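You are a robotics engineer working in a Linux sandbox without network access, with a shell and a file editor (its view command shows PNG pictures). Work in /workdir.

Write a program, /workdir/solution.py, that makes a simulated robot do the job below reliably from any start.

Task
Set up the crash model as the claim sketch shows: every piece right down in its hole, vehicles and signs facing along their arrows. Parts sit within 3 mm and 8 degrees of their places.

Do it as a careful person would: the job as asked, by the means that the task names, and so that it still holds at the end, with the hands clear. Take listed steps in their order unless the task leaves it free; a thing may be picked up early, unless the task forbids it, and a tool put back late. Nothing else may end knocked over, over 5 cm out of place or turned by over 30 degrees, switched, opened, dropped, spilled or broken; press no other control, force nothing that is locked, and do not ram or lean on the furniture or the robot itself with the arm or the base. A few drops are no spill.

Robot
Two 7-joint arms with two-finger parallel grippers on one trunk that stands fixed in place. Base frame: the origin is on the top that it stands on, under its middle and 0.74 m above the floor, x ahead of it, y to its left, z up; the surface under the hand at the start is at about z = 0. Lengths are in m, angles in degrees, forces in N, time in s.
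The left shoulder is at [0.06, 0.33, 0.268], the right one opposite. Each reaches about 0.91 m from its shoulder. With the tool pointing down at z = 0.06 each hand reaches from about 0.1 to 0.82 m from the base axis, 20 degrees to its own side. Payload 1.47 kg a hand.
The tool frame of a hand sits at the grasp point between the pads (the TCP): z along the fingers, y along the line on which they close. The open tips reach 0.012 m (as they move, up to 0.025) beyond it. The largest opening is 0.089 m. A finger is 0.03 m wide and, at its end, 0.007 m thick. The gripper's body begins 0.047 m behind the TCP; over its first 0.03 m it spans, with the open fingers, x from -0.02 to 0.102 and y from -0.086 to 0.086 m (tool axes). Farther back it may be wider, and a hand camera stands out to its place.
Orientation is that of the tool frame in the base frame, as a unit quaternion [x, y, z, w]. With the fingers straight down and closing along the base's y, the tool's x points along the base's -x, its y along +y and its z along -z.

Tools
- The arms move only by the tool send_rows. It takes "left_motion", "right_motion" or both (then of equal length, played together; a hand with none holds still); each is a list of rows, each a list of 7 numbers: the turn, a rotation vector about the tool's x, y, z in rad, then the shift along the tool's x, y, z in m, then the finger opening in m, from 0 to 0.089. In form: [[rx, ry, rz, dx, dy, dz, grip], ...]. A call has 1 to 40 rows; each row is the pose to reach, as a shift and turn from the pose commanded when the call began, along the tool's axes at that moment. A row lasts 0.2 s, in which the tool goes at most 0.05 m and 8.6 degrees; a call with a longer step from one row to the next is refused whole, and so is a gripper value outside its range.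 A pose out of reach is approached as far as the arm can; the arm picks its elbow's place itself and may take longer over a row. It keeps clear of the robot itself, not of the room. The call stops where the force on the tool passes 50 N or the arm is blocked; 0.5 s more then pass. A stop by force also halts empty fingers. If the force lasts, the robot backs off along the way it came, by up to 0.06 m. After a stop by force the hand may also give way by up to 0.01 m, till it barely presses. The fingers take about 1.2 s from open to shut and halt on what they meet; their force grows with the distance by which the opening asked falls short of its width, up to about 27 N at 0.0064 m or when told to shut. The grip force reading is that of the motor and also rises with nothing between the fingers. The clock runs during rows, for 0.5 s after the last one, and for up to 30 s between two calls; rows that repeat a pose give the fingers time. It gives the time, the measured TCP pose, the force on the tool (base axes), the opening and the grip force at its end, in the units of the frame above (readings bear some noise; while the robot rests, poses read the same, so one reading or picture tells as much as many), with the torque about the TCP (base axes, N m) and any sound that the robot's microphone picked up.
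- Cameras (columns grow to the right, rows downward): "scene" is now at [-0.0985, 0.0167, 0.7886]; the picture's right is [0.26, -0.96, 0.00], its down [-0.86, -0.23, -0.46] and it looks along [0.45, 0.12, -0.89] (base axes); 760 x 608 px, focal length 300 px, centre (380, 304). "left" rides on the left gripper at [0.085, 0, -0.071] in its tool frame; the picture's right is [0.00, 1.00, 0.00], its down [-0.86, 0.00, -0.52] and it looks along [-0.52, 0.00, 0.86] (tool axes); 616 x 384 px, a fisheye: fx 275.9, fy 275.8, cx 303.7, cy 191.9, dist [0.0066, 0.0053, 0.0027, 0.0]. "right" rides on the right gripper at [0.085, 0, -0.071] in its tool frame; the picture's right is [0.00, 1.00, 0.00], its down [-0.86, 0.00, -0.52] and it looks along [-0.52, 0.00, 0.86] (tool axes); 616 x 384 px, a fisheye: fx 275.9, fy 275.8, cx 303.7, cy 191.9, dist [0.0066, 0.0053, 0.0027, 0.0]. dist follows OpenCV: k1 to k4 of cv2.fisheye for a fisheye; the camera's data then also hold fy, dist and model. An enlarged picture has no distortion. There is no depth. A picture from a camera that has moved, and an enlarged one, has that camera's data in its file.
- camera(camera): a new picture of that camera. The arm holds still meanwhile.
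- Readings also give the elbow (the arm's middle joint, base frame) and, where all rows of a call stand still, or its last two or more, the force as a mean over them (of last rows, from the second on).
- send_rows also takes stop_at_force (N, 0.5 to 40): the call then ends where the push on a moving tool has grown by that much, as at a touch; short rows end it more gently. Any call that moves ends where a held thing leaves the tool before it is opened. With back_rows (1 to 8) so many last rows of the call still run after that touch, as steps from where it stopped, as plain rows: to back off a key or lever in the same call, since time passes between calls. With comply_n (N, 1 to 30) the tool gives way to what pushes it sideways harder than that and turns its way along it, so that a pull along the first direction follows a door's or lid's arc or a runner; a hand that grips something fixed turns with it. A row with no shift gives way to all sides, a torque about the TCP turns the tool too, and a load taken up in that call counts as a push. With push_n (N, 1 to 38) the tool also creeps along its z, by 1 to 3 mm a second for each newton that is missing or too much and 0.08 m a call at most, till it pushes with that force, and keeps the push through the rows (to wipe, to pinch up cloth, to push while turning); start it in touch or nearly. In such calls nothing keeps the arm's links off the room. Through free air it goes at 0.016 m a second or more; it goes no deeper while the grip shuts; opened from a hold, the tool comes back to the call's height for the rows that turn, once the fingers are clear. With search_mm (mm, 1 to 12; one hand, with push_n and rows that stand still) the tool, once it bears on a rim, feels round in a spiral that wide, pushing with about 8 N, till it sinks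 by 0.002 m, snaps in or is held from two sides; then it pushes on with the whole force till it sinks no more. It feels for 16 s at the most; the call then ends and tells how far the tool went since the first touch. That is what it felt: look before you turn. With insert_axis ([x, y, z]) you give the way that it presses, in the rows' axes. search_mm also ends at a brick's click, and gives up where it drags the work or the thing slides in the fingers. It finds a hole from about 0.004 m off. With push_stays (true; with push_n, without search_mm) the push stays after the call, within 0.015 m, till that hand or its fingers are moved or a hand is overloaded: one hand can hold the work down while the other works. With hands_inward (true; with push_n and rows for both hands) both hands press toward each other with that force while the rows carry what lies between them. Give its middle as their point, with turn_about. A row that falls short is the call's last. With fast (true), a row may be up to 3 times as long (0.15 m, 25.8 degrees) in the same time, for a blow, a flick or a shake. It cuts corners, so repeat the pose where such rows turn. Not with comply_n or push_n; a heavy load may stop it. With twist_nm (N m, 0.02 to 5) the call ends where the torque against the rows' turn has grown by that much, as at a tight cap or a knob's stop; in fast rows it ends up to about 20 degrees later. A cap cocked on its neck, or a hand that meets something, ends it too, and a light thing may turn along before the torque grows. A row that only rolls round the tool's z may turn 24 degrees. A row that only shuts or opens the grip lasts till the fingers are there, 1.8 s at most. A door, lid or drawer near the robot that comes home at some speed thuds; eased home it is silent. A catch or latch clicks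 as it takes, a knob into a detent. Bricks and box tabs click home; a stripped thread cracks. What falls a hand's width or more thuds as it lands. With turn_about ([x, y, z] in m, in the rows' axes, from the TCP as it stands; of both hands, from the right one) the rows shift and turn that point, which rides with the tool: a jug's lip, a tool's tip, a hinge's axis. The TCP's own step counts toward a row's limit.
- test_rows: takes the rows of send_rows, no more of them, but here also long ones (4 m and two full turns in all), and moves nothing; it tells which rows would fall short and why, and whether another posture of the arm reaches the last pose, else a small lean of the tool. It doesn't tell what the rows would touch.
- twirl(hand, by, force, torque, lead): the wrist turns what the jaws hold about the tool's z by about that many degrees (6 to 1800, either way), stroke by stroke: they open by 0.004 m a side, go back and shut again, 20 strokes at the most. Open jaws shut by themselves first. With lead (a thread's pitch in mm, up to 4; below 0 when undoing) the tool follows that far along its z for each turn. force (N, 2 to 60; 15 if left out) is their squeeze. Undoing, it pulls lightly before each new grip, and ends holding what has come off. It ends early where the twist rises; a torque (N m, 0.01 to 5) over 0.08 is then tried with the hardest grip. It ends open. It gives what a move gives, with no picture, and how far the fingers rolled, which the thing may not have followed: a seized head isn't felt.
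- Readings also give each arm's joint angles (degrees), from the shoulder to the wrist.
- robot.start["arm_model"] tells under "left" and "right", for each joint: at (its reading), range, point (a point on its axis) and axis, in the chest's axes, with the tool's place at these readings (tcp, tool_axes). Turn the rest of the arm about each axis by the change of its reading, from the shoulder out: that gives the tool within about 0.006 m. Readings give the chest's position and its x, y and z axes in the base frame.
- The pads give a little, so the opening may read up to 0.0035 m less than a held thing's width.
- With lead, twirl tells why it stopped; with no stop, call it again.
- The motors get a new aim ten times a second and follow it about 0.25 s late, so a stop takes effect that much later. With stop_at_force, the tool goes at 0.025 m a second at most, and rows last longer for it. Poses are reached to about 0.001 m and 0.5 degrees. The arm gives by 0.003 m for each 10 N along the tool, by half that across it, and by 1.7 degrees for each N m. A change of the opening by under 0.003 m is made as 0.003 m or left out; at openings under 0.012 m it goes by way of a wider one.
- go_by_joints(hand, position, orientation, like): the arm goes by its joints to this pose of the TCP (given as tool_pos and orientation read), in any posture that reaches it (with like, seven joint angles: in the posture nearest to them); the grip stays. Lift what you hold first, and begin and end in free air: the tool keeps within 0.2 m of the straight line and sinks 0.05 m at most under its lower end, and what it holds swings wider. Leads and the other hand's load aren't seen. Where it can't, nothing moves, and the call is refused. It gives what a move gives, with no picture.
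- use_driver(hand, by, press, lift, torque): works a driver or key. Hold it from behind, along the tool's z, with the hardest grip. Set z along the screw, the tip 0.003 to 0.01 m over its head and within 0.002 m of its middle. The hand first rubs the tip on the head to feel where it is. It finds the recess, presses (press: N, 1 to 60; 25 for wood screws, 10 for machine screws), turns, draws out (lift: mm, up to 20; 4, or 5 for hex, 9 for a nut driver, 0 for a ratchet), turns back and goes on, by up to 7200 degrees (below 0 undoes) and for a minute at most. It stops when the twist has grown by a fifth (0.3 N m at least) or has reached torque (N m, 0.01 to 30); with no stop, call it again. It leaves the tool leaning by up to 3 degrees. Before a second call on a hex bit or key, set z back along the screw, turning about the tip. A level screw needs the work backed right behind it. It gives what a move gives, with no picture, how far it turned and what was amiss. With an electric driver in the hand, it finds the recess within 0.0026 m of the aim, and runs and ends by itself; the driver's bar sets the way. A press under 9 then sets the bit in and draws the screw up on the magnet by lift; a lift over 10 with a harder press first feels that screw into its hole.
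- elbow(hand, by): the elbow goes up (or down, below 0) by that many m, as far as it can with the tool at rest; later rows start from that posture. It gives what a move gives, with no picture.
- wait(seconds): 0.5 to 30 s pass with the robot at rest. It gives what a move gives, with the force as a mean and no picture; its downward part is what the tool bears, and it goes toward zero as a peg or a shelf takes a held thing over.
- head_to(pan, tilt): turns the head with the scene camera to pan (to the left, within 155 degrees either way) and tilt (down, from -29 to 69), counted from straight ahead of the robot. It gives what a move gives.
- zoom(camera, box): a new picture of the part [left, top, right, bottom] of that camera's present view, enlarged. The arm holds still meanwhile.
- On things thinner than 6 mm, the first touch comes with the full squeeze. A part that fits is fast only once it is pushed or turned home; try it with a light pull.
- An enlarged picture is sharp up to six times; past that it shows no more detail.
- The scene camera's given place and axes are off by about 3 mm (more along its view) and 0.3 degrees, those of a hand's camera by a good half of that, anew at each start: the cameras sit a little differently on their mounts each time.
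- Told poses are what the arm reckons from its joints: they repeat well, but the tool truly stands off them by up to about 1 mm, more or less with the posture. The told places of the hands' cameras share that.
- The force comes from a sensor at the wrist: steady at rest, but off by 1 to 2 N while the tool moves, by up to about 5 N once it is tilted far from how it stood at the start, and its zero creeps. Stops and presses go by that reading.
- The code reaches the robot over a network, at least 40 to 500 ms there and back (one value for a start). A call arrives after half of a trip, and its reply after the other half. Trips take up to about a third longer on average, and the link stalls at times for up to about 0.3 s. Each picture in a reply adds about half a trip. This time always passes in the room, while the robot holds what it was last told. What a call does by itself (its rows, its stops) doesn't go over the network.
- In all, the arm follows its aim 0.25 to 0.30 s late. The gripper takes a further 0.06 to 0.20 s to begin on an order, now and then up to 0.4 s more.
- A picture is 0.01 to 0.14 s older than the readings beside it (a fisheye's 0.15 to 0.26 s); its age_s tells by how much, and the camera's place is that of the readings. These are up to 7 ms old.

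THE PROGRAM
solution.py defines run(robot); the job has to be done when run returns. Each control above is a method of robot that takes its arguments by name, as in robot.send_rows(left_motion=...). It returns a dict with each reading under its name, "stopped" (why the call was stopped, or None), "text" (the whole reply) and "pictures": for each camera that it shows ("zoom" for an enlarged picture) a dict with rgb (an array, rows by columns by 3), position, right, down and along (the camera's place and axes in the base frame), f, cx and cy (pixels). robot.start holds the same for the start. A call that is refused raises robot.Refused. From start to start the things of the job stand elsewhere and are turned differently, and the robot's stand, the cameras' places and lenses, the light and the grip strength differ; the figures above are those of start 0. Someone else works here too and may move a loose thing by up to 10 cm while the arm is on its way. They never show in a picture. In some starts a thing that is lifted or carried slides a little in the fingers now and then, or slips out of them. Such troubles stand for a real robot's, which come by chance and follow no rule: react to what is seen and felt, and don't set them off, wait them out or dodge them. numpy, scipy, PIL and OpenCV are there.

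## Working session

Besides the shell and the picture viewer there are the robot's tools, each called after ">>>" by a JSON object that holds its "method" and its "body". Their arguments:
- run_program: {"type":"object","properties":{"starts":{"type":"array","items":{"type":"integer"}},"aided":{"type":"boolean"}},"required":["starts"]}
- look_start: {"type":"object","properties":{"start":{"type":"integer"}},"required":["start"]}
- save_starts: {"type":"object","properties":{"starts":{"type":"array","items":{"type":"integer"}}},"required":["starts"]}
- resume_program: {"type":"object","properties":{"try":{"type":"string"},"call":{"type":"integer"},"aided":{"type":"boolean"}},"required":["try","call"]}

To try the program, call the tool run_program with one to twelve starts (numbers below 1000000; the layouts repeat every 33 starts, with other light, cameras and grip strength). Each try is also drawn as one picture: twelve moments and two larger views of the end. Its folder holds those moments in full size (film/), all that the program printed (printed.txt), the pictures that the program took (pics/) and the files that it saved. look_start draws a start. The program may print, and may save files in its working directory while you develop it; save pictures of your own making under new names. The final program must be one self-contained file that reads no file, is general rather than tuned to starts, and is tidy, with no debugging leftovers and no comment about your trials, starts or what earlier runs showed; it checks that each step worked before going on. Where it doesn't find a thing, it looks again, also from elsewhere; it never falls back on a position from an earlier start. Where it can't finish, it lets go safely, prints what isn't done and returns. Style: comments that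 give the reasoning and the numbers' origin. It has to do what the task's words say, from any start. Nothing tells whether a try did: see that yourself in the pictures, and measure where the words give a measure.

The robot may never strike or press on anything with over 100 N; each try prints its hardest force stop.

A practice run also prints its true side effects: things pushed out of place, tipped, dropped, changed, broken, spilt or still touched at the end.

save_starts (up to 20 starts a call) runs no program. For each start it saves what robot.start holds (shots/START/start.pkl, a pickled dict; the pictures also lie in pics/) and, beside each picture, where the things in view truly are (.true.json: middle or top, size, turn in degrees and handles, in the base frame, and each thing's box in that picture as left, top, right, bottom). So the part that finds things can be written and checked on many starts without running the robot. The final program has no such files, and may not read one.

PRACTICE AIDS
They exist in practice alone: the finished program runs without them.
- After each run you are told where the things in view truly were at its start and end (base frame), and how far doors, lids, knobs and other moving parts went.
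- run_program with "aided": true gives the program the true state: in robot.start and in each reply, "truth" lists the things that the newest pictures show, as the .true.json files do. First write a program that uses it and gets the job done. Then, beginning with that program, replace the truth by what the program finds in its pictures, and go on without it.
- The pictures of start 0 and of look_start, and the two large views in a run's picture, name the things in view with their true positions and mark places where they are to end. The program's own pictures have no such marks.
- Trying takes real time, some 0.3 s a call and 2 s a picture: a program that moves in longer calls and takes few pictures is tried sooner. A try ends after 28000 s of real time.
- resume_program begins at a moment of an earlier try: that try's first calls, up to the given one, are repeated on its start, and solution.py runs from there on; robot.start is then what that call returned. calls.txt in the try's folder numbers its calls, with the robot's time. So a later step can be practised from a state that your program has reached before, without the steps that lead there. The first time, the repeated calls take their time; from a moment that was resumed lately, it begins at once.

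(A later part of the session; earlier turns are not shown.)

```bash
cd /workdir; ls; wc -l src/*.py solution.py; ls /tmp/lint.py; cat src/f_world.py
```

```text
__pycache__
all.py
dev
pics
runs
shots
solution.py
src
src_bak1
src_bak2
src_bak3
src_bak4
src_bak5
src_bak6
src_bak7
src_bak8
src_bak9
start0
v
   212 src/a_geom.py
   186 src/b_shapes.py
   270 src/c_vision.py
   150 src/d_find.py
   139 src/e_body.py
   362 src/f_world.py
   362 src/g_arm.py
   359 src/h_plan.py
   403 src/i_survey.py
   300 src/j_job.py
    14 src/z_run.py
  2783 solution.py
  5540 total
/tmp/lint.py


# ---------------------------------------------------------------- what stands where

# The pieces, step by step as the leaflet lists them.
STEPS = [("car", "pickup"), ("van", "bus"), ("marker", "hydrant", "barrel", "barrel"),
         ("stop sign", "stop sign", "speed sign", "school sign"), ("tree", "tree", "lamp")]
KIT = [kind for step in STEPS for kind in step]


class Thing:
    """A shape with its pose, which is None while the thing is lost."""

    def __init__(self, kind, shape, T=None):
        self.kind, self.shape, self.T = kind, shape, T
        self.measured = False       # by a hand camera, from close by, leaving no doubt of kind and heading
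        self.place = None           # the Place that it has been checked to sit in
        self.moves, self.failures = 0, 0

    @property
    def centre(self):
        return carry(self.T, self.shape.centre)

    def lose(self):
        self.T, self.measured, self.place = None, False, None


class Place:
    """A piece's pose in a hole of a slab or, with no slab, on level ground. `kind` is what the sketch wants there."""

    def __init__(self, slab, local, kind=None):
        self.slab, self.local, self.kind = slab, local, kind
        self.drawn = self       # the sketch's own place, of which this may be another heading

    @property
    def T(self):
        return self.slab.T @ self.local if self.slab else self.local

    def headings(self, any_way):
        places = [Place(self.slab, self.local @ quarter, self.kind) for quarter in QUARTER_TURNS[:4 if any_way else 1]]
        for place in places:
            place.drawn = self
        return places


def holes_of(slab):
    return HOLE_POSES if slab.kind == "board" else pose(position=HOLDER_HOLES * MM)


class Block:
    """An obstacle: a box with its upright edges rounded by `disc`, grown all round by `ball`."""

    def __init__(self, T, half, disc=0.0, ball=0.0):
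        self.T, self.half, self.disc, self.ball = T, np.array(half, float), disc, ball
        extent = np.abs(T[:3, :3]) @ self.half + ball
        self.bounds = np.concatenate([T[:3, 3] - extent, -T[:3, 3] - extent])

    def distance(self, points):
        """From points, given as three rows."""
        local = np.float32(self.T[:3, :3].T) @ points - np.float32(self.T[:3, 3] @ self.T[:3, :3])[:, None]
        x, y, z = np.abs(local) - np.float32(self.half - (self.disc, self.disc, 0))[:, None]
        side = np.sqrt(np.maximum(x, 0) ** 2 + np.maximum(y, 0) ** 2) + np.minimum(np.maximum(x, y), 0)
        side -= np.float32(self.disc)
        outside = np.sqrt(np.maximum(side, 0) ** 2 + np.maximum(z, 0) ** 2)
        return outside + np.minimum(np.maximum(side, z), 0) - np.float32(self.ball)


def rod(a, b, radius):
    a, b = np.asarray(a, float), np.asarray(b, float)
    return Block(pose(frame_along(unit(b - a)), (a + b) / 2), (0, 0, norm(b - a) / 2), ball=radius)


@lru_cache(None)
def blocks_of(shape):
    """A thing's first three solids and its largest ones, each as a box or a cylinder."""
    if shape in (SKETCH, LEAFLET):
        return [Block(SHEET @ pose(position=(0, 0.148, -0.05)), (0.21, 0.15, 0.05))]
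    blocks = []
    for k, solid in enumerate(shape.solids):
        low, high = solid.corners.min(0), solid.corners.max(0)
        half = (high - low) / 2
        if half.min() > MM and (k < 3 or (len(shape.solids) < 8 and solid.hull.volume > 2e-7)):
            radius = norm((solid.corners - (low + high) / 2)[:, :2]).max()
            is_disc = radius < 1.05 * half[:2].min()
            blocks.append(Block(pose(position=(low + high) / 2), half, half[:2].min() * is_disc))
    return blocks


def clearance(blocks, points, radii=0.0, enough=0.03):
    """Least distance (up to `enough`) from each set of balls (..., n, 3) to some obstacles."""
    least = np.full(points.shape[:-2], enough)
    if not points.size or not blocks:
        return least
    sets = np.ascontiguousarray(points.reshape(-1, *points.shape[-2:]).T, np.float32)
    radii = np.broadcast_to(radii, points.shape[-2])[:, None]
    reach = np.vstack([sets.max(2), -sets.min(2)]) + radii.T + enough
    near = (np.array([block.bounds for block in blocks])[:, :, None] < reach).all(1)        # only these can matter
    for k in np.flatnonzero(near.any(1)):
        distance = blocks[k].distance(sets[:, near[k]].reshape(3, -1)).reshape(-1, sets.shape[2])
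        least = np.minimum(least, (distance - radii[near[k]]).min(0).reshape(least.shape))
    return least


TRUNK_BLOCKS = [Block(pose(position=(0, 0, 0.006)), (0.056, 0.056, 0.006), 0.056),
                Block(pose(position=(0.015, 0, 0.045)), (0.05, 0.032, 0.045)),
                rod((0, 0, 0.06), (-0.14, 0, 0.68), 0.04)]
for _hand in SIDES:
    TRUNK_BLOCKS += [Block(pose(position=shoulder(_hand) * (1, 1, 0) + Z * z), (r, r, h), r)
                     for r, z, h in ((0.064, 0.006, 0.006), (0.05, 0.09, 0.09), (0.08, 0.25, 0.08))]
    TRUNK_BLOCKS.append(Block(pose(position=(-0.005, shoulder(_hand)[1], 0.04)), (0.03, 0.03, 0.04)))        # its plugs
# As test_rows tells, the robot keeps its grippers out of a ball and a column at each pedestal.
KEPT_FREE = [Block(pose(position=(x, shoulder(hand)[1], 0.058)), (0, 0, height), ball=0.071)
             for hand in SIDES for x, height in ((0.077, 0), (0.06, 0.11))]


class World:
    def __init__(self):
        self.board = Thing("board", BOARD)
        self.holders = [Thing("holder", HOLDER), Thing("holder", HOLDER)]
        self.sketch, self.leaflet = Thing("sketch", SKETCH), Thing("leaflet", LEAFLET)
        self.pieces = [Thing(kind, SHAPES[kind]) for kind in KIT]
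        self.places = []
        self.middle = 0.0       # y of the desk's middle

    def known(self, but=()):
        things = [self.board, *self.holders, self.sketch, self.leaflet, *self.pieces]
        return [thing for thing in things if thing.T is not None and thing not in but]

    def slabs(self):
        return [slab for slab in (self.board, *self.holders) if slab.T is not None]

    def ground(self, but=None):
        return Ground([(slab.shape, slab.T) for slab in self.slabs() if slab is not but])

    def slab_under(self, point):
        return next((slab for slab in self.slabs() if Ground([(slab.shape, slab.T)]).height(point[None])[0] > 0), None)

    def free_places(self, kind):
        taken = [piece.place for piece in self.pieces]
        return [place for place in self.places if place.kind == kind and place not in taken]

    def on_desk(self, points):
        """Which points are over the part of the desk that lies before the stands."""
        inside = (points[:, 0] > -0.05) & (points[:, 0] < 0.64) & (np.abs(points[:, 1] - self.middle) < 0.62)
        inside &= clearance(TRUNK_BLOCKS, points[:, None]) > 4 * MM
        for stand in (self.sketch, self.leaflet):
            if stand.T is not None:
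                local = carry(inverse(stand.T), points)
                inside &= (np.abs(local[:, 0]) > 0.225) | (local[:, 1] < 0.55 * local[:, 2])
        return inside

    def obstacles(self, but=()):
        """The things on the desk, the desk, the counter to its right, and what stands behind it."""
        edge = self.middle - 0.6
        room = [((0, 0, -1), (2, 2, 1)), ((1.8, 0, 0), (1, 2, 1)), ((0, edge - 1, 0), (2, 1, 0.17)),
                ((0, edge - 1.08, 0), (2, 1, 0.36))]
        if self.leaflet.T is None and self.sketch.T is not None:        # unseen, it may be anywhere in line with it
            room.append(((self.sketch.T[0, 3] + 1, 0, 0), (1, 2, 0.27)))
        return [Block(pose(position=middle), half) for middle, half in room] + self.blocks(self.known(but))

    def blocks(self, things, but=None):
        """Things as obstacles; a piece not yet seen from close by is given 3 mm more."""
        return [Block(thing.T @ part.T, part.half, part.disc, 3 * MM * (thing in self.pieces and not thing.measured))
                for thing in things if thing.T is not None and thing is not but for part in blocks_of(thing.shape)]

    def shift(self, slab, T):
        """Gives a slab a new pose; what stands on it goes along."""
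        for piece in self.pieces:
            if piece.T is not None and self.slab_under(piece.centre) is slab:
                piece.T = T @ inverse(slab.T) @ piece.T
        slab.T = T


def flat_pose(thing, x, y, yaw):
    height = {"board": BOARD_TOP, "holder": HOLDER_TOP}.get(thing.kind, 0.0)
    return pose(about(Z, yaw), np.stack(np.broadcast_arrays(x, y, height), -1))


def fit_flat(view, thing, T, reaches, doubt=0.02):
    """Fits the board, a holder or a stand, which all stand level, to its edges."""
    level = flat_pose(thing, *T[:2, 3], yaw_of(T))
    prior = stiffness([doubt, doubt, doubt / 10], [0.3 * DEG, 0.3 * DEG, doubt / 0.25])
    return fit_edges(thing.shape, T, view, prior, reaches, level)


def find_flat(view, thing, ground):
    """Searches the free desk for the board, a holder or a stand; gives a pose and its edge share."""
    if thing.kind in ("board", "holder"):
        xs, yaws = np.arange(0.1, 0.55, 0.025), np.arange(0, 360, 10)
    else:        # a stand faces the robot from the back of the desk
        xs, yaws = np.arange(0.36, 0.7, 0.02), np.arange(-120, -59, 6)
    poses = flat_pose(thing, *grid(xs, np.arange(-0.7, 0.71, 0.025), yaws * DEG).T)
    pixels, _ = view.project(poses[:, :3, 3])
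    in_view = (np.abs(pixels / view.size - 0.5) < 0.7).all(1)
    poses = poses[in_view & (ground.height(poses[:, :3, 3], -0.06 * (thing.kind == "holder")) == 0)]
    if not len(poses):
        return None, 0.0
    px = MM * view.f / np.median(norm(poses[:, :3, 3] - view.origin))

    def score(poses, mm):
        if thing.kind == "holder":
            return view.holder_score(poses, 3 * mm * MM)
        return view.colour_score(thing.shape, poses, round(mm * px))

    scores, fits = score(poses, 6), []
    for _ in range(6):
        T = poses[np.argmax(scores)]
        scores[(norm(poses[:, :3, 3] - T[:3, 3]) < 0.04) & (angle_between(poses, T) < 20 * DEG)] = -np.inf
        T, _ = climb(partial(score, mm=2), thing.shape, T, [0.012, 0.012, 0], [0, 0, 4 * DEG], rounds=4)
        T, share = fit_flat(view, thing, T, [int(np.clip(mm * px, 3, 24)) for mm in (14, 8, 4, 2)])
        if thing.kind == "holder" and not view.shows(*view.project(carry(T, HOLDER.corners * (1, 1, 0)))).all():
            share *= 0.7        # the two edges that show of a half hidden one fit as well when it is turned
        fits.append((share ** 2 * score(T[None], 2)[0], T, share))
    return max(fits, key=lambda fit: fit[0])[1:]


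def colour_cast(view, board_pose):
    """Gains that even out a camera's colour cast and brightness, from the board's greys; None if too few show."""
    points = grid(np.arange(-175, 176, 5.0), np.arange(-130, 131, 5.0), (0,)) * MM
    paint = BOARD.colours[BOARD.cast(points + Z * 0.01, -Z)[1]]
    seen, shows = view.sample(carry(board_pose, points))
    usable = shows & np.isin(paint, [COLOUR_INDEX[name] for name in ("road", "paving", "white")]) & (seen.max(1) < 235)
    if usable.sum() < 100:
        return None
    ratios = np.log(np.array(list(COLOURS.values()))[paint[usable]] / (seen[usable] + 1))
    brightness = np.percentile(ratios.mean(1), 65)        # glare brightens a part of the board
    return np.exp(np.median(ratios - ratios.mean(1, keepdims=True), 0) + np.clip(brightness, -0.25, 0.25))


def read_sketch(view, T):
    """What the sketch shows, as a set of (kind, hole, quarter turns), and whether all of it is beyond doubt.

    Each symbol is tried on each hole in each heading. Its merit is by how much it matches the
    picture better than the bare map does; the kit is then matched to the holes as a whole.
    """
    palette, plain = np.array(list(COLOURS.values()), float), Shape(printed(street_map(*MAP_COLOURS)))

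    def compared(points):
        """The colours that the bare map has at some points, and those seen there."""
        bare = palette[np.minimum(plain.colours[plain.cast(points + Z * 0.01, -Z)[1]], UNKNOWN - 1)]
        return bare, np.vstack([view.sample(carry(T @ MAP, part))[0] for part in np.array_split(points, 10)]) + 1

    # A median over 65 mm, which is more than twice a symbol's width, leaves only light and shadow.
    cells = np.arange(-175, 176, 5) * MM, np.arange(-130, 131, 5) * MM
    gains = np.divide(*compared(grid(*cells, (0,)))).reshape(*map(len, cells), 3)
    gain = RegularGridInterpolator(cells, median_filter(gains, (13, 13, 1)), "nearest", False, None)
    merits, matches = {}, {}
    for kind in set(KIT):
        points, colours = symbol(kind)
        on_map = carry(HOLE_POSES[:, None] @ QUARTER_TURNS, points).reshape(-1, 3)
        bare, seen = compared(on_map)
        seen = seen * gain(on_map[:, :2])
        drawn = np.minimum(norm(seen.reshape(len(HOLES), 4, -1, 3) - palette[colours]), 90)
        blank = np.minimum(norm(seen - bare), 90).reshape(drawn.shape)
        merits[kind], matches[kind] = (blank - drawn).sum(2), (drawn < 60).mean(2)
    reading, clear = set(), True
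    for k, hole in zip(*linear_sum_assignment([merits[kind].max(1) for kind in KIT], maximize=True)):
        kind = KIT[k]
        first, second = np.argsort(-merits[kind][hole])[:2]
        lead = merits[kind][hole, first] - merits[kind][hole, second]        # an arrow's head gives about 5000
        log("read", kind, HOLES[hole], first, "match %.2f lead %.0f" % (matches[kind][hole, first], lead))  #dbg
        clear &= matches[kind][hole, first] > 0.5 and (is_round(kind) or lead > 1500)
        reading.add((kind, hole, 0 if is_round(kind) else first))
    return reading, clear


def printed_side(view, T):
    """1 if a sign's lettering is where this pose has it, -1 if it is on the other side, 0 if that doesn't show."""
    towards = unit(carry(inverse(T), view.origin) - Z * 52 * MM)[0]
    face = grid((2.6 * np.sign(towards),), np.arange(-7, 7.1, 0.5), np.arange(48, 56.1, 0.5)) * MM
    colours, shows = view.sample(carry(T, face))
    if abs(towards) < 0.25 or shows.mean() < 0.9:
        return 0
    brightness, plane = np.log(colours[:, 1] + 12), np.column_stack([face[:, 1:], np.ones(len(face))])
    rough = np.std(brightness - plane @ np.linalg.lstsq(plane, brightness, rcond=None)[0])
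    view.rough = rough  #dbg
    return int(np.sign(towards)) * (int(rough > 0.06) - int(rough < 0.035))        # grain alone gives about 0.015


class Sighting:
    """A pose in which a kind of piece may show in a view, fitted to the edges there."""

    def __init__(self, view, kind, ground, T):
        self.view, self.kind = view, kind
        self.T, self.share = settle(view, kind, ground, T)
        self.plain = kind not in SIGNS        # whether the view leaves no doubt which way it faces
        if kind in SIGNS:
            front = printed_side(view, self.T)
            self.plain = front != 0
            if front < 0:
                self.T, self.share = settle(view, kind, ground, self.T @ HALF_TURN)
        self.centre = carry(self.T, SHAPES[kind].centre)
        self.gap = ground.gap_below(SHAPES[kind])(self.T)[0]
        self.weigh()

    def weigh(self):
        """Trust runs from 0 to 1: edges must fit, colours agree, half the piece show, and it must rest on something.

        Glare spoils colours but not edges, so a good fit makes up for them. Of two rivals for the
        same pixels, the one that explains more of them has the higher merit.
        """
        evidence, area, shown = evidence_for(self.view, self.kind, self.T)
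        colours = np.clip(0.2 + 0.7 * evidence + 3 * max(self.share - 0.7, 0), 0, 1)
        self.trust = self.share * colours * min(2 * shown, 1) / (1 + (self.gap / (9 * MM)) ** 4)
        self.merit = self.trust ** 2 * max(evidence + 0.5, 0.1) * area


def drawn_to_colours(view, kind, T, shift=4 * MM, spin=6 * DEG):
    """A pose moved to where the piece's colours are; they reach farther than its edges do."""
    px = view.f / norm(T[:3, 3] - view.origin)
    for scale in (1, 0.4):
        score = partial(view.colour_score, SHAPES[kind], blur=round(0.35 * shift * scale * px))
        T = climb(score, SHAPES[kind], T, scale * shift * np.array([1, 1, 0.2]), scale * spin)[0]
    return T


def polished(sighting, ground):
    """Tries again from near a sighting that fits only in part, as when windows are matched one too far along."""
    view, kind = sighting.view, sighting.kind
    for _ in range(3):
        if not 0.25 < sighting.share < 0.8:
            break
        steps = [step * MM * X for step in (-10, -4, 4, 10) * (kind in VEHICLES)] + [0 * X]
        starts = [drawn_to_colours(view, kind, sighting.T)] + [sighting.T @ pose(position=step) for step in steps]
        best = max((Sighting(view, kind, ground, T) for T in starts), key=lambda other: other.merit)
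        if best.merit < 1.05 * sighting.merit:
            break
        sighting = best
    return sighting


def with_rivals(sighting, ground):
    """A sighting and, for a vehicle or a sign seen edge on, the half-turned poses that have much the same outline."""
    kind, rivals = sighting.kind, []
    if not sighting.plain:
        rivals.append(Sighting(sighting.view, kind, ground, sighting.T @ HALF_TURN))
    if kind in VEHICLES and sighting.trust > 0.25:
        for axis in sighting.T[:3, :3].T:
            T = nudged(sighting.T, np.concatenate([0 * axis, np.pi * axis]), sighting.centre)
            rivals.append(Sighting(sighting.view, kind, ground, shifted(T, -Z * ground.gap_below(SHAPES[kind])(T)[0])))
        rivals.append(polished(max(rivals, key=lambda rival: rival.merit), ground))
    return [polished(sighting, ground) if sighting.trust > 0.25 else sighting, *rivals]


def sightings(view, kind, ground, allowed, any_way=False, count=4):
    found = []
    for pixel in peaks(view, kind, allowed, count):
        options = guesses(view, kind, ground, pixel, any_way, 5 if any_way else 4)
        fitted = [Sighting(view, kind, ground, T) for T, score in options
                  if score > 0.5 * options[0][1] and evidence_for(view, kind, T)[0] > 0.25]
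        if fitted:
            found += with_rivals(max(fitted, key=lambda sighting: sighting.merit), ground) + fitted
    return [sighting for sighting in found if allowed(sighting.centre[None])[0]]


def evidence_for(view, kind, T):
    """Mean colour evidence within a piece's outline (none where it is hidden), that area, and the part that shows."""
    shape = SHAPES[kind]
    centre = carry(T, shape.centre)
    points, _, area = shape.aspect(int(np.argmax(DIRECTIONS @ (T[:3, :3].T @ (view.origin - centre)))))
    evidence = view.colour_score(shape, T[None])[0] / (area * (view.f / view.project(centre)[1]) ** 2)
    return evidence, area, view.shows(*view.project(carry(T, points))).mean()
```

```bash
cd /workdir; cat src/g_arm.py
```

```text
# ---------------------------------------------------------------- moving and looking

class Setback(Exception):
    """A step didn't work; the job goes on from what is known now."""


class NoWay(Setback):
    """An arm can't get to a pose; it stands in free air."""


class Rig:
    """The robot: its latest readings, its two arms and its cameras."""

    def __init__(self, robot, world):
        self.robot, self.world, self.state = robot, world, dict(robot.start)
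        self.arms = {hand: Arm(self, hand) for hand in SIDES}
        self.gains = {camera: np.ones(3) for camera in ("scene", *SIDES)}
        self.lenses, self.scene_error = dict(robot.start["pictures"]), np.zeros(3)
        self.at_rest = True

    def call(self, control, **arguments):
        try:
            reply = getattr(self.robot, control)(**arguments)
        except self.robot.Refused as refusal:
            raise Setback(f"{control} was refused: {refusal}") from refusal
        self.state.update(reply)
        for arm in self.arms.values():
            if arm.load:
                arm.hold(arm.load, arm.held)
        if reply.get("stopped"):  #dbg
            log("  stopped:", control, reply["stopped"])  #dbg
        return reply

    def holder_of(self, piece):
        return next((arm for arm in self.arms.values() if arm.load is piece), None)

    def rest(self):
        """Lets the arms come to rest. They trail their aim, and a picture is up to 0.26 s older than its readings."""
        if not self.at_rest:
            self.call("wait", seconds=0.5)
            self.at_rest = True
            for arm in self.arms.values():
                arm.take_bearings()

    def turn_head(self, pan):
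        self.call("head_to", pan=pan, tilt=62)
        self.lenses["scene"] = self.call("camera", camera="scene")["pictures"]["scene"]

    def look(self, camera, point, focal):
        """A picture about a point, enlarged to that focal length (px), with all known things expected in it."""
        self.rest()
        lens = self.lenses[camera]
        size = np.array(lens["rgb"].shape[1::-1])
        if camera == "scene":
            local = carry(inverse(camera_pose(lens)), point)
            offset, error = local[:2] / local[2], self.scene_error
        else:
            hand = self.arms[camera]
            local = carry(inverse(hand.tool @ CAMERA), point)
            offset = unit(local[:2]) * np.arctan2(norm(local[:2]), local[2])        # a fisheye maps angles
            error = hand.tool[:3, :3] @ hand.camera_error
        half = size / 2 * min(lens["f"] / focal, 1)
        middle = np.clip(lens["f"] * offset + (lens["cx"], lens["cy"]), half, size - half)
        box_ = [int(edge) for edge in (*(middle - half), *(middle + half))]
        picture = self.call("zoom", camera=camera, box=box_)["pictures"]["zoom"]
        view = View(picture, shifted(camera_pose(picture), error), self.gains[camera])
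        view.name = camera
        view.body = [(TRUNK, pose())] + [part for arm in self.arms.values() for part in arm.parts(camera)]
        self.expect(view)
        keep(self, view, picture)  #dbg
        return view

    def expect(self, view, *but):
        """Readies a view for measuring some things: all the others are expected."""
        view.expect(view.body + [(thing.shape, thing.T) for thing in self.world.known(but)])
        return view


def camera_pose(picture):
    axes = np.column_stack([picture["right"], picture["down"], picture["along"]])
    return pose(Rotation.from_matrix(axes).as_matrix(), picture["position"])


def between(A, B, shares):
    """Poses on the straight way from A to B."""
    shares = np.asarray(shares, float)[:, None]
    return pose(A[:3, :3] @ turn(shares * turn_of(A[:3, :3].T @ B[:3, :3])), A[:3, 3] + shares * (B[:3, 3] - A[:3, 3]))


def are_near(A, B, scale=1.0):
    return norm(A[:3, 3] - B[:3, 3]) < 0.03 * scale and angle_between(A, B) < 17 * DEG * scale


def backed(T, distance):
    """A tool pose drawn back along its fingers."""
    return shifted(T, -np.asarray(distance)[..., None] * T[..., :3, 2])


class Arm:
    def __init__(self, rig, hand):
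        self.rig, self.hand = rig, hand
        self.aim, self.grip = self.tool, FULLY_OPEN     # what was last commanded
        self.camera_error = np.zeros(3)
        self.load, self.held = None, None               # the piece in the fingers, and its pose in the tool
        self.hold_is_known = False                      # whether a picture has borne that pose out
        self.ruled_out, self.stuck = [], False          # tool poses that it has failed to reach; the parking pose too
        # The robot keeps its links well clear of the shoulders and the other upper arm; no row leads behind the mast.
        self.keep_out = [Block(pose(position=shoulder(hand)), (0.1, 0.1, 0.095), 0.1),
                         Block(pose(position=shoulder(hand) * (1, -1, 1) + 0.1 * Z), (0.135, 0.135, 0.195), 0.135),
                         Block(pose(position=-0.58 * X), (0.5, 0.2, 1))]

    @property
    def tool(self):
        state = self.rig.state
        return pose(Rotation.from_quat(state[f"{self.hand}_orientation"]).as_matrix(), state[f"{self.hand}_tool_pos"])

    @property
    def joints(self):
        return np.radians(self.rig.state[f"{self.hand}_joint angles"])

    @property
    def gap(self):
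        return self.rig.state[f"{self.hand}_finger_gap"]

    @property
    def other(self):
        return next(arm for arm in self.rig.arms.values() if arm is not self)

    def hold(self, piece, held):
        self.load, self.held, piece.T = piece, held, self.tool @ held

    def parts(self, camera):
        """What of this arm can show in a camera's picture."""
        gripper = gripper_shape(round(self.gap / MM), camera != self.hand), self.tool
        return [gripper] if camera == self.hand else [gripper, (arm_shape(self.hand, self.joints), pose())]

    def skin(self):
        """Corners of the gripper and of its load in the tool's frame, and the room that each is to have."""
        points, room = gripper_balls(round(self.grip / MM), False)
        if self.load:
            points = np.vstack([points, carry(self.held, self.load.shape.corners)])
        return points, np.pad(room, (0, len(points) - len(room)))

    def robot_blocks(self):
        """The rest of the robot, as obstacles."""
        tool, balls = forward(self.other.hand, self.other.joints)
        links = [rod(balls[a], balls[b], LINK_RADII[a]) for a, b in ((0, 2), (3, 4), (4, 9), (10, 11), (11, 14))]
        return TRUNK_BLOCKS + links + [Block(tool @ pose(position=(0.025, 0, -0.06)), (0.08, 0.087, 0.085))]

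    def posture(self, T, obstacles):
        """The most comfortable joint angles for a tool pose, and their cost; None if it can't be had.

        Postures with the elbow up and the wrist unflipped can all be reached from each other by rows.
        With the wrist bent by over 120 degrees, the camera may meet the forearm.
        """
        q = arm_postures(self.hand, T)
        q = q[(np.abs(q[:, 2:6]) < np.radians([75, 170, 115, 120])).all(1)]
        if not len(q) or self.stuck or any(are_near(T, failed) for failed in self.ruled_out):
            return None, np.inf
        links = forward(self.hand, q)[1][:, BEYOND_ELBOW]
        room = clearance(obstacles + self.keep_out, links, LINK_RADII[BEYOND_ELBOW], 0.06)
        slack = np.minimum(q - JOINT_LOW, JOINT_HIGH - q)
        cost = (q[:, 2] / 0.8) ** 2 + (q[:, 4] / 1.8) ** 2 + np.exp(-slack / (12 * DEG)) @ (2, 2, 2, 2, 2, 2, 6)
        cost += 2 * np.exp(-(q[:, 3] - 40 * DEG) / (12 * DEG))        # a stretched arm gives and can't follow
        cost += np.where(room > 8 * MM, 0.03 / np.maximum(room, MM) - 0.5, np.inf)
        return (q[np.argmin(cost)], cost.min()) if np.isfinite(cost.min()) else (None, np.inf)

    def rows(self, poses):
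        steps = inverse(self.aim) @ np.array(poses)
        turns = turn_of(steps[:, :3, :3])
        for k in range(1, len(turns)):        # past half a turn, a rotation vector must not flip round
            options = turns[k] + np.array([[0], [-2 * np.pi], [2 * np.pi]]) * unit(turns[k])
            turns[k] = options[np.argmin(norm(options - turns[k - 1]))]
        rows = np.column_stack([turns, steps[:, :3, 3], np.full(len(steps), self.grip)])
        return {f"{self.hand}_motion": rows.tolist()}

    def send(self, poses, grip=None, **options):
        """Goes through these poses, a row for each; tells whether the last one was reached."""
        self.grip = self.grip if grip is None else float(np.clip(grip, 0, FULLY_OPEN))
        reply = self.rig.call("send_rows", **self.rows(poses), **options)
        self.rig.at_rest = False
        miss, twist = norm((self.tool - poses[-1])[:3, 3]), angle_between(self.tool, poses[-1])
        arrived = not reply["stopped"] and miss < 7 * MM and twist < 3 * DEG        # it may still trail by some mm
        self.aim = poses[-1] if arrived else self.tool
        if not arrived and "push_n" not in options:  #dbg
            log("  missed by %.1f mm %.1f deg" % (miss / MM, twist / DEG), np.degrees(self.joints).round())  #dbg
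        return arrived

    def take_bearings(self):
        """Rows count from the commanded pose, which a resting tool misses by about 0.4 mm at random.

        Meeting the reading part way averages that out; a larger gap means that the command was lost track of.
        """
        close = norm((self.tool - self.aim)[:3, 3]) < 1.2 * MM and angle_between(self.tool, self.aim) < DEG
        if not close:  #dbg
            log("  bearings", self.hand, (self.tool - self.aim)[:3, 3] / MM, "%.1f deg" % (angle_between(self.tool, self.aim) / DEG))  #dbg
        self.aim = between(self.aim, self.tool, [0.4 if close else 1])[0]

    def line(self, T, grip=None, step=0.04, **options):
        count = max(norm(T[:3, 3] - self.aim[:3, 3]) / step, angle_between(self.aim, T) / (8 * DEG))
        count = int(np.clip(np.ceil(count), 1, 40))
        return self.send(between(self.aim, T, np.arange(1, count + 1) / count), grip, **options)

    def fingers(self, opening):
        self.send([self.aim], opening)

    def route(self, q_from, q_to):
        """Tool poses along the straight way in joint space, raised where things are in the way; or None."""
        count = int(np.abs(q_to - q_from).max() / (3 * DEG)) + 3
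        tools, balls = forward(self.hand, np.linspace(q_from, q_to, count))
        points, room = self.skin()
        points = np.concatenate([carry(tools, points), balls[:, -5:]], 1)
        room = np.concatenate([room, LINK_RADII[-5:]])
        things, lift = self.rig.world.obstacles([self.load]), np.zeros(count)
        if not self.load:        # an empty hand also keeps over anything that has been moved unseen
            things.append(Block(pose(), (2, 2, 0.085)))
        tight = np.arange(count)
        while len(tight):        # 25 mm is more than the arm cuts off a corner at these speeds
            tight = tight[clearance(things, points[tight] + lift[tight, None, None] * Z, room) < 25 * MM]
            lift[tight] += 0.01
            if lift.max() > 0.35:
                return None
        way = np.concatenate([[0], np.cumsum(norm(np.diff(tools[:, :3, 3], axis=0)))])
        lift = (lift - np.maximum(np.abs(way - way[:, None]) - 0.03, 0)).max(1)
        raised = np.concatenate([points, balls[:, BEYOND_ELBOW][:, :-5]], 1) + lift[:, None, None] * Z
        room = clearance(self.robot_blocks(), raised, np.concatenate([room, LINK_RADII[BEYOND_ELBOW][:-5]]))
        if room.min() < min(room[0] - 3 * MM, room[-1] - 3 * MM, 0.015):
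            return None
        return shifted(tools, lift[:, None] * Z)

    def routes(self, q):
        """Ways to a posture: straight, by way of the arm folded up, or by way of its parking pose."""
        yield self.route(self.joints, q)
        middle = (self.joints + q) / 2 * [1, 0, 0, 0, 0, 0, 1]
        folded = [middle + np.radians([lean, 0, 0, 115, 0, 65, 0]) for lean in (0, 25, -25, 50, -50, 80, -80)]
        for halfway in (*folded, self.parking_posture):
            legs = self.route(self.joints, halfway), self.route(halfway, q)
            if legs[0] is not None and legs[1] is not None:
                yield np.concatenate(legs)

    def in_rows(self, way):
        """Thins closely spaced poses out to rows as long as allowed (0.05 m, 8.6 degrees)."""
        dense = [self.aim]
        for T in way:
            count = int(max(norm(T[:3, 3] - dense[-1][:3, 3]) / 0.008, angle_between(T, dense[-1]) / (1.5 * DEG))) + 1
            dense += list(between(dense[-1], T, np.arange(1, count + 1) / count))
        rows = [dense[0]]
        for before, T in zip(dense, dense[1:]):
            if norm(T[:3, 3] - rows[-1][:3, 3]) > 0.045 or angle_between(T, rows[-1]) > 7.8 * DEG:
                rows.append(before)
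        return np.array(rows[1:] + [dense[-1]])

    def can_follow(self, way, then=()):
        """Asks the robot whether it would get through a way, and through some poses after it."""
        sparse = way[np.linspace(len(way) - 1, 0, min(len(way), 40 - len(then))).astype(int)[::-1]]
        try:
            text = self.rig.call("test_rows", **self.rows([*sparse, *then]))["text"]
        except Setback:        # too long to be tested, and so to be a good way
            return False
        if "fall short" in text:  #dbg
            log("  test of", len(sparse), "+", len(then), re.sub(r"(\d+, )+", "..", text)[:200])  #dbg
        return "fall short" not in text

    def follow(self, way):
        for part in np.array_split(way, (len(way) - 1) // 21 + 1):        # 21 rows turn by less than half a turn
            within_a_row = norm((part[0] - self.aim)[:3, 3]) < 0.049 and angle_between(part[0], self.aim) < 8.5 * DEG
            if not ((within_a_row or self.line(part[0])) and self.send(part)):
                return False
        return True

    def travel(self, T, grip=None, then=()):
        """Goes to a tool pose in free air, such that the poses `then` can be reached from there."""
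        self.grip = self.grip if grip is None else min(grip, FULLY_OPEN)
        obstacles = self.rig.world.obstacles([self.load]) + self.robot_blocks()
        q, _ = self.posture(T, obstacles)
        # test_rows reckons with the fingers as they are now, so beside a pedestal `then` is tested on arrival.
        late = len(then) and not self.load and clearance(KEPT_FREE, carry(then[0], self.skin()[0]), enough=0.05) < 0.05
        for attempt in range(2 * (q is not None)):
            ways = islice((self.in_rows([*way, T]) for way in self.routes(q) if way is not None), 3)
            way = next((way for way in ways if self.can_follow(way, () if late else then)), None)
            arrived = way is not None and self.follow(way)
            self.check_load()
            if arrived:
                log("  posture off", np.degrees(self.joints - q).round(), "links %.0f mm" % (clearance(obstacles, forward(self.hand, self.joints)[1][BEYOND_ELBOW], LINK_RADII[BEYOND_ELBOW], 0.1) / MM))  #dbg
                if not late or self.can_follow(np.array(then)):
                    return
                break
            if attempt == 0 and not self.unwind(obstacles) and way is None:
                break
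        self.ruled_out += [T] * (T is not self.parking_pose)
        raise NoWay("the arm can't get there")

    def rise(self):
        """Goes up by 8 cm, or else as far aslant, by the first free way; tells whether there was one.

        What bars the way is a pedestal or the arm's own links, so ways that lead off from its shoulder come first.
        """
        outward = unit((self.aim[:3, 3] - shoulder(self.hand)) * (1, 1, 0))
        sides = about(Z, np.radians([0, 45, -45, 90, -90, 135, -135, 180])) @ outward
        obstacles, points = self.rig.world.obstacles([self.load]), self.skin()[0]
        for direction in unit(np.vstack([Z, sides + Z, sides + 0.3 * Z])):
            way = shifted(self.aim, np.outer(np.arange(9) * 0.01, direction))
            room = clearance(obstacles, carry(way, points), enough=5 * MM)
            if room.min() > room[0] - MM and self.can_follow(way[2::2]):
                log("  rise", direction)  #dbg
                return self.line(way[-1], stop_at_force=10)
        return False

    def unwind(self, obstacles):
        """Gets out of a tight spot or an awkward posture that rows have led into; tells whether the arm moved."""
        before = self.joints
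        for _ in range(3):
            if self.tool[2, 3] > 0.2 or not self.rise():
                break
        for T in between(self.tool, self.parking_pose, (0, 0.3, 0.6, 1)):
            q, _ = self.posture(T, obstacles)
            if q is None or self.tool[2, 3] < 0.15:        # going by joints, the tool may sink by 5 cm
                continue
            if np.abs(q - self.joints).max() > 35 * DEG:
                with suppress(Setback):
                    self.rig.call("go_by_joints", hand=self.hand, position=T[:3, 3].tolist(),
                                  orientation=Rotation.from_matrix(T[:3, :3]).as_quat().tolist(),
                                  like=np.degrees(q).tolist())
                    self.aim, self.rig.at_rest = self.tool, False
                    log("  unwound", np.degrees(self.joints).round(), np.degrees(q).round())  #dbg
            if np.abs(q - self.joints).max() <= 35 * DEG:
                break
        return np.abs(self.joints - before).max() > 3 * DEG

    def check_load(self):
        """Shut fingers that have met tell that the piece has slipped out."""
        if self.load:
            self.rig.rest()
            if self.gap < 2 * MM:
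                piece, self.load = self.load, None
                piece.lose()
                raise Setback(f"the {piece.kind} slipped out")

    @cached_property
    def parking_pose(self):
        """High up and to its own side with the upper arm upright: it hides little and is out of the other's way."""
        side = SIDES[self.hand]
        return pose(turn(Z * side * 35 * DEG) @ np.diag([1, -1, -1]), (0.4, 0.55 * side, 0.46))

    @cached_property
    def parking_posture(self):
        return self.posture(self.parking_pose, [])[0]

    @property
    def parked(self):
        return norm(self.tool[:3, 3] - self.parking_pose[:3, 3]) < 0.02

    def park(self):
        """An arm that can't get there stays out of the job for a while, and the other works round it."""
        try:
            if not self.parked:
                self.travel(self.parking_pose)
        except NoWay:
            self.stuck = True
            log("  STUCK", self.hand)  #dbg
```

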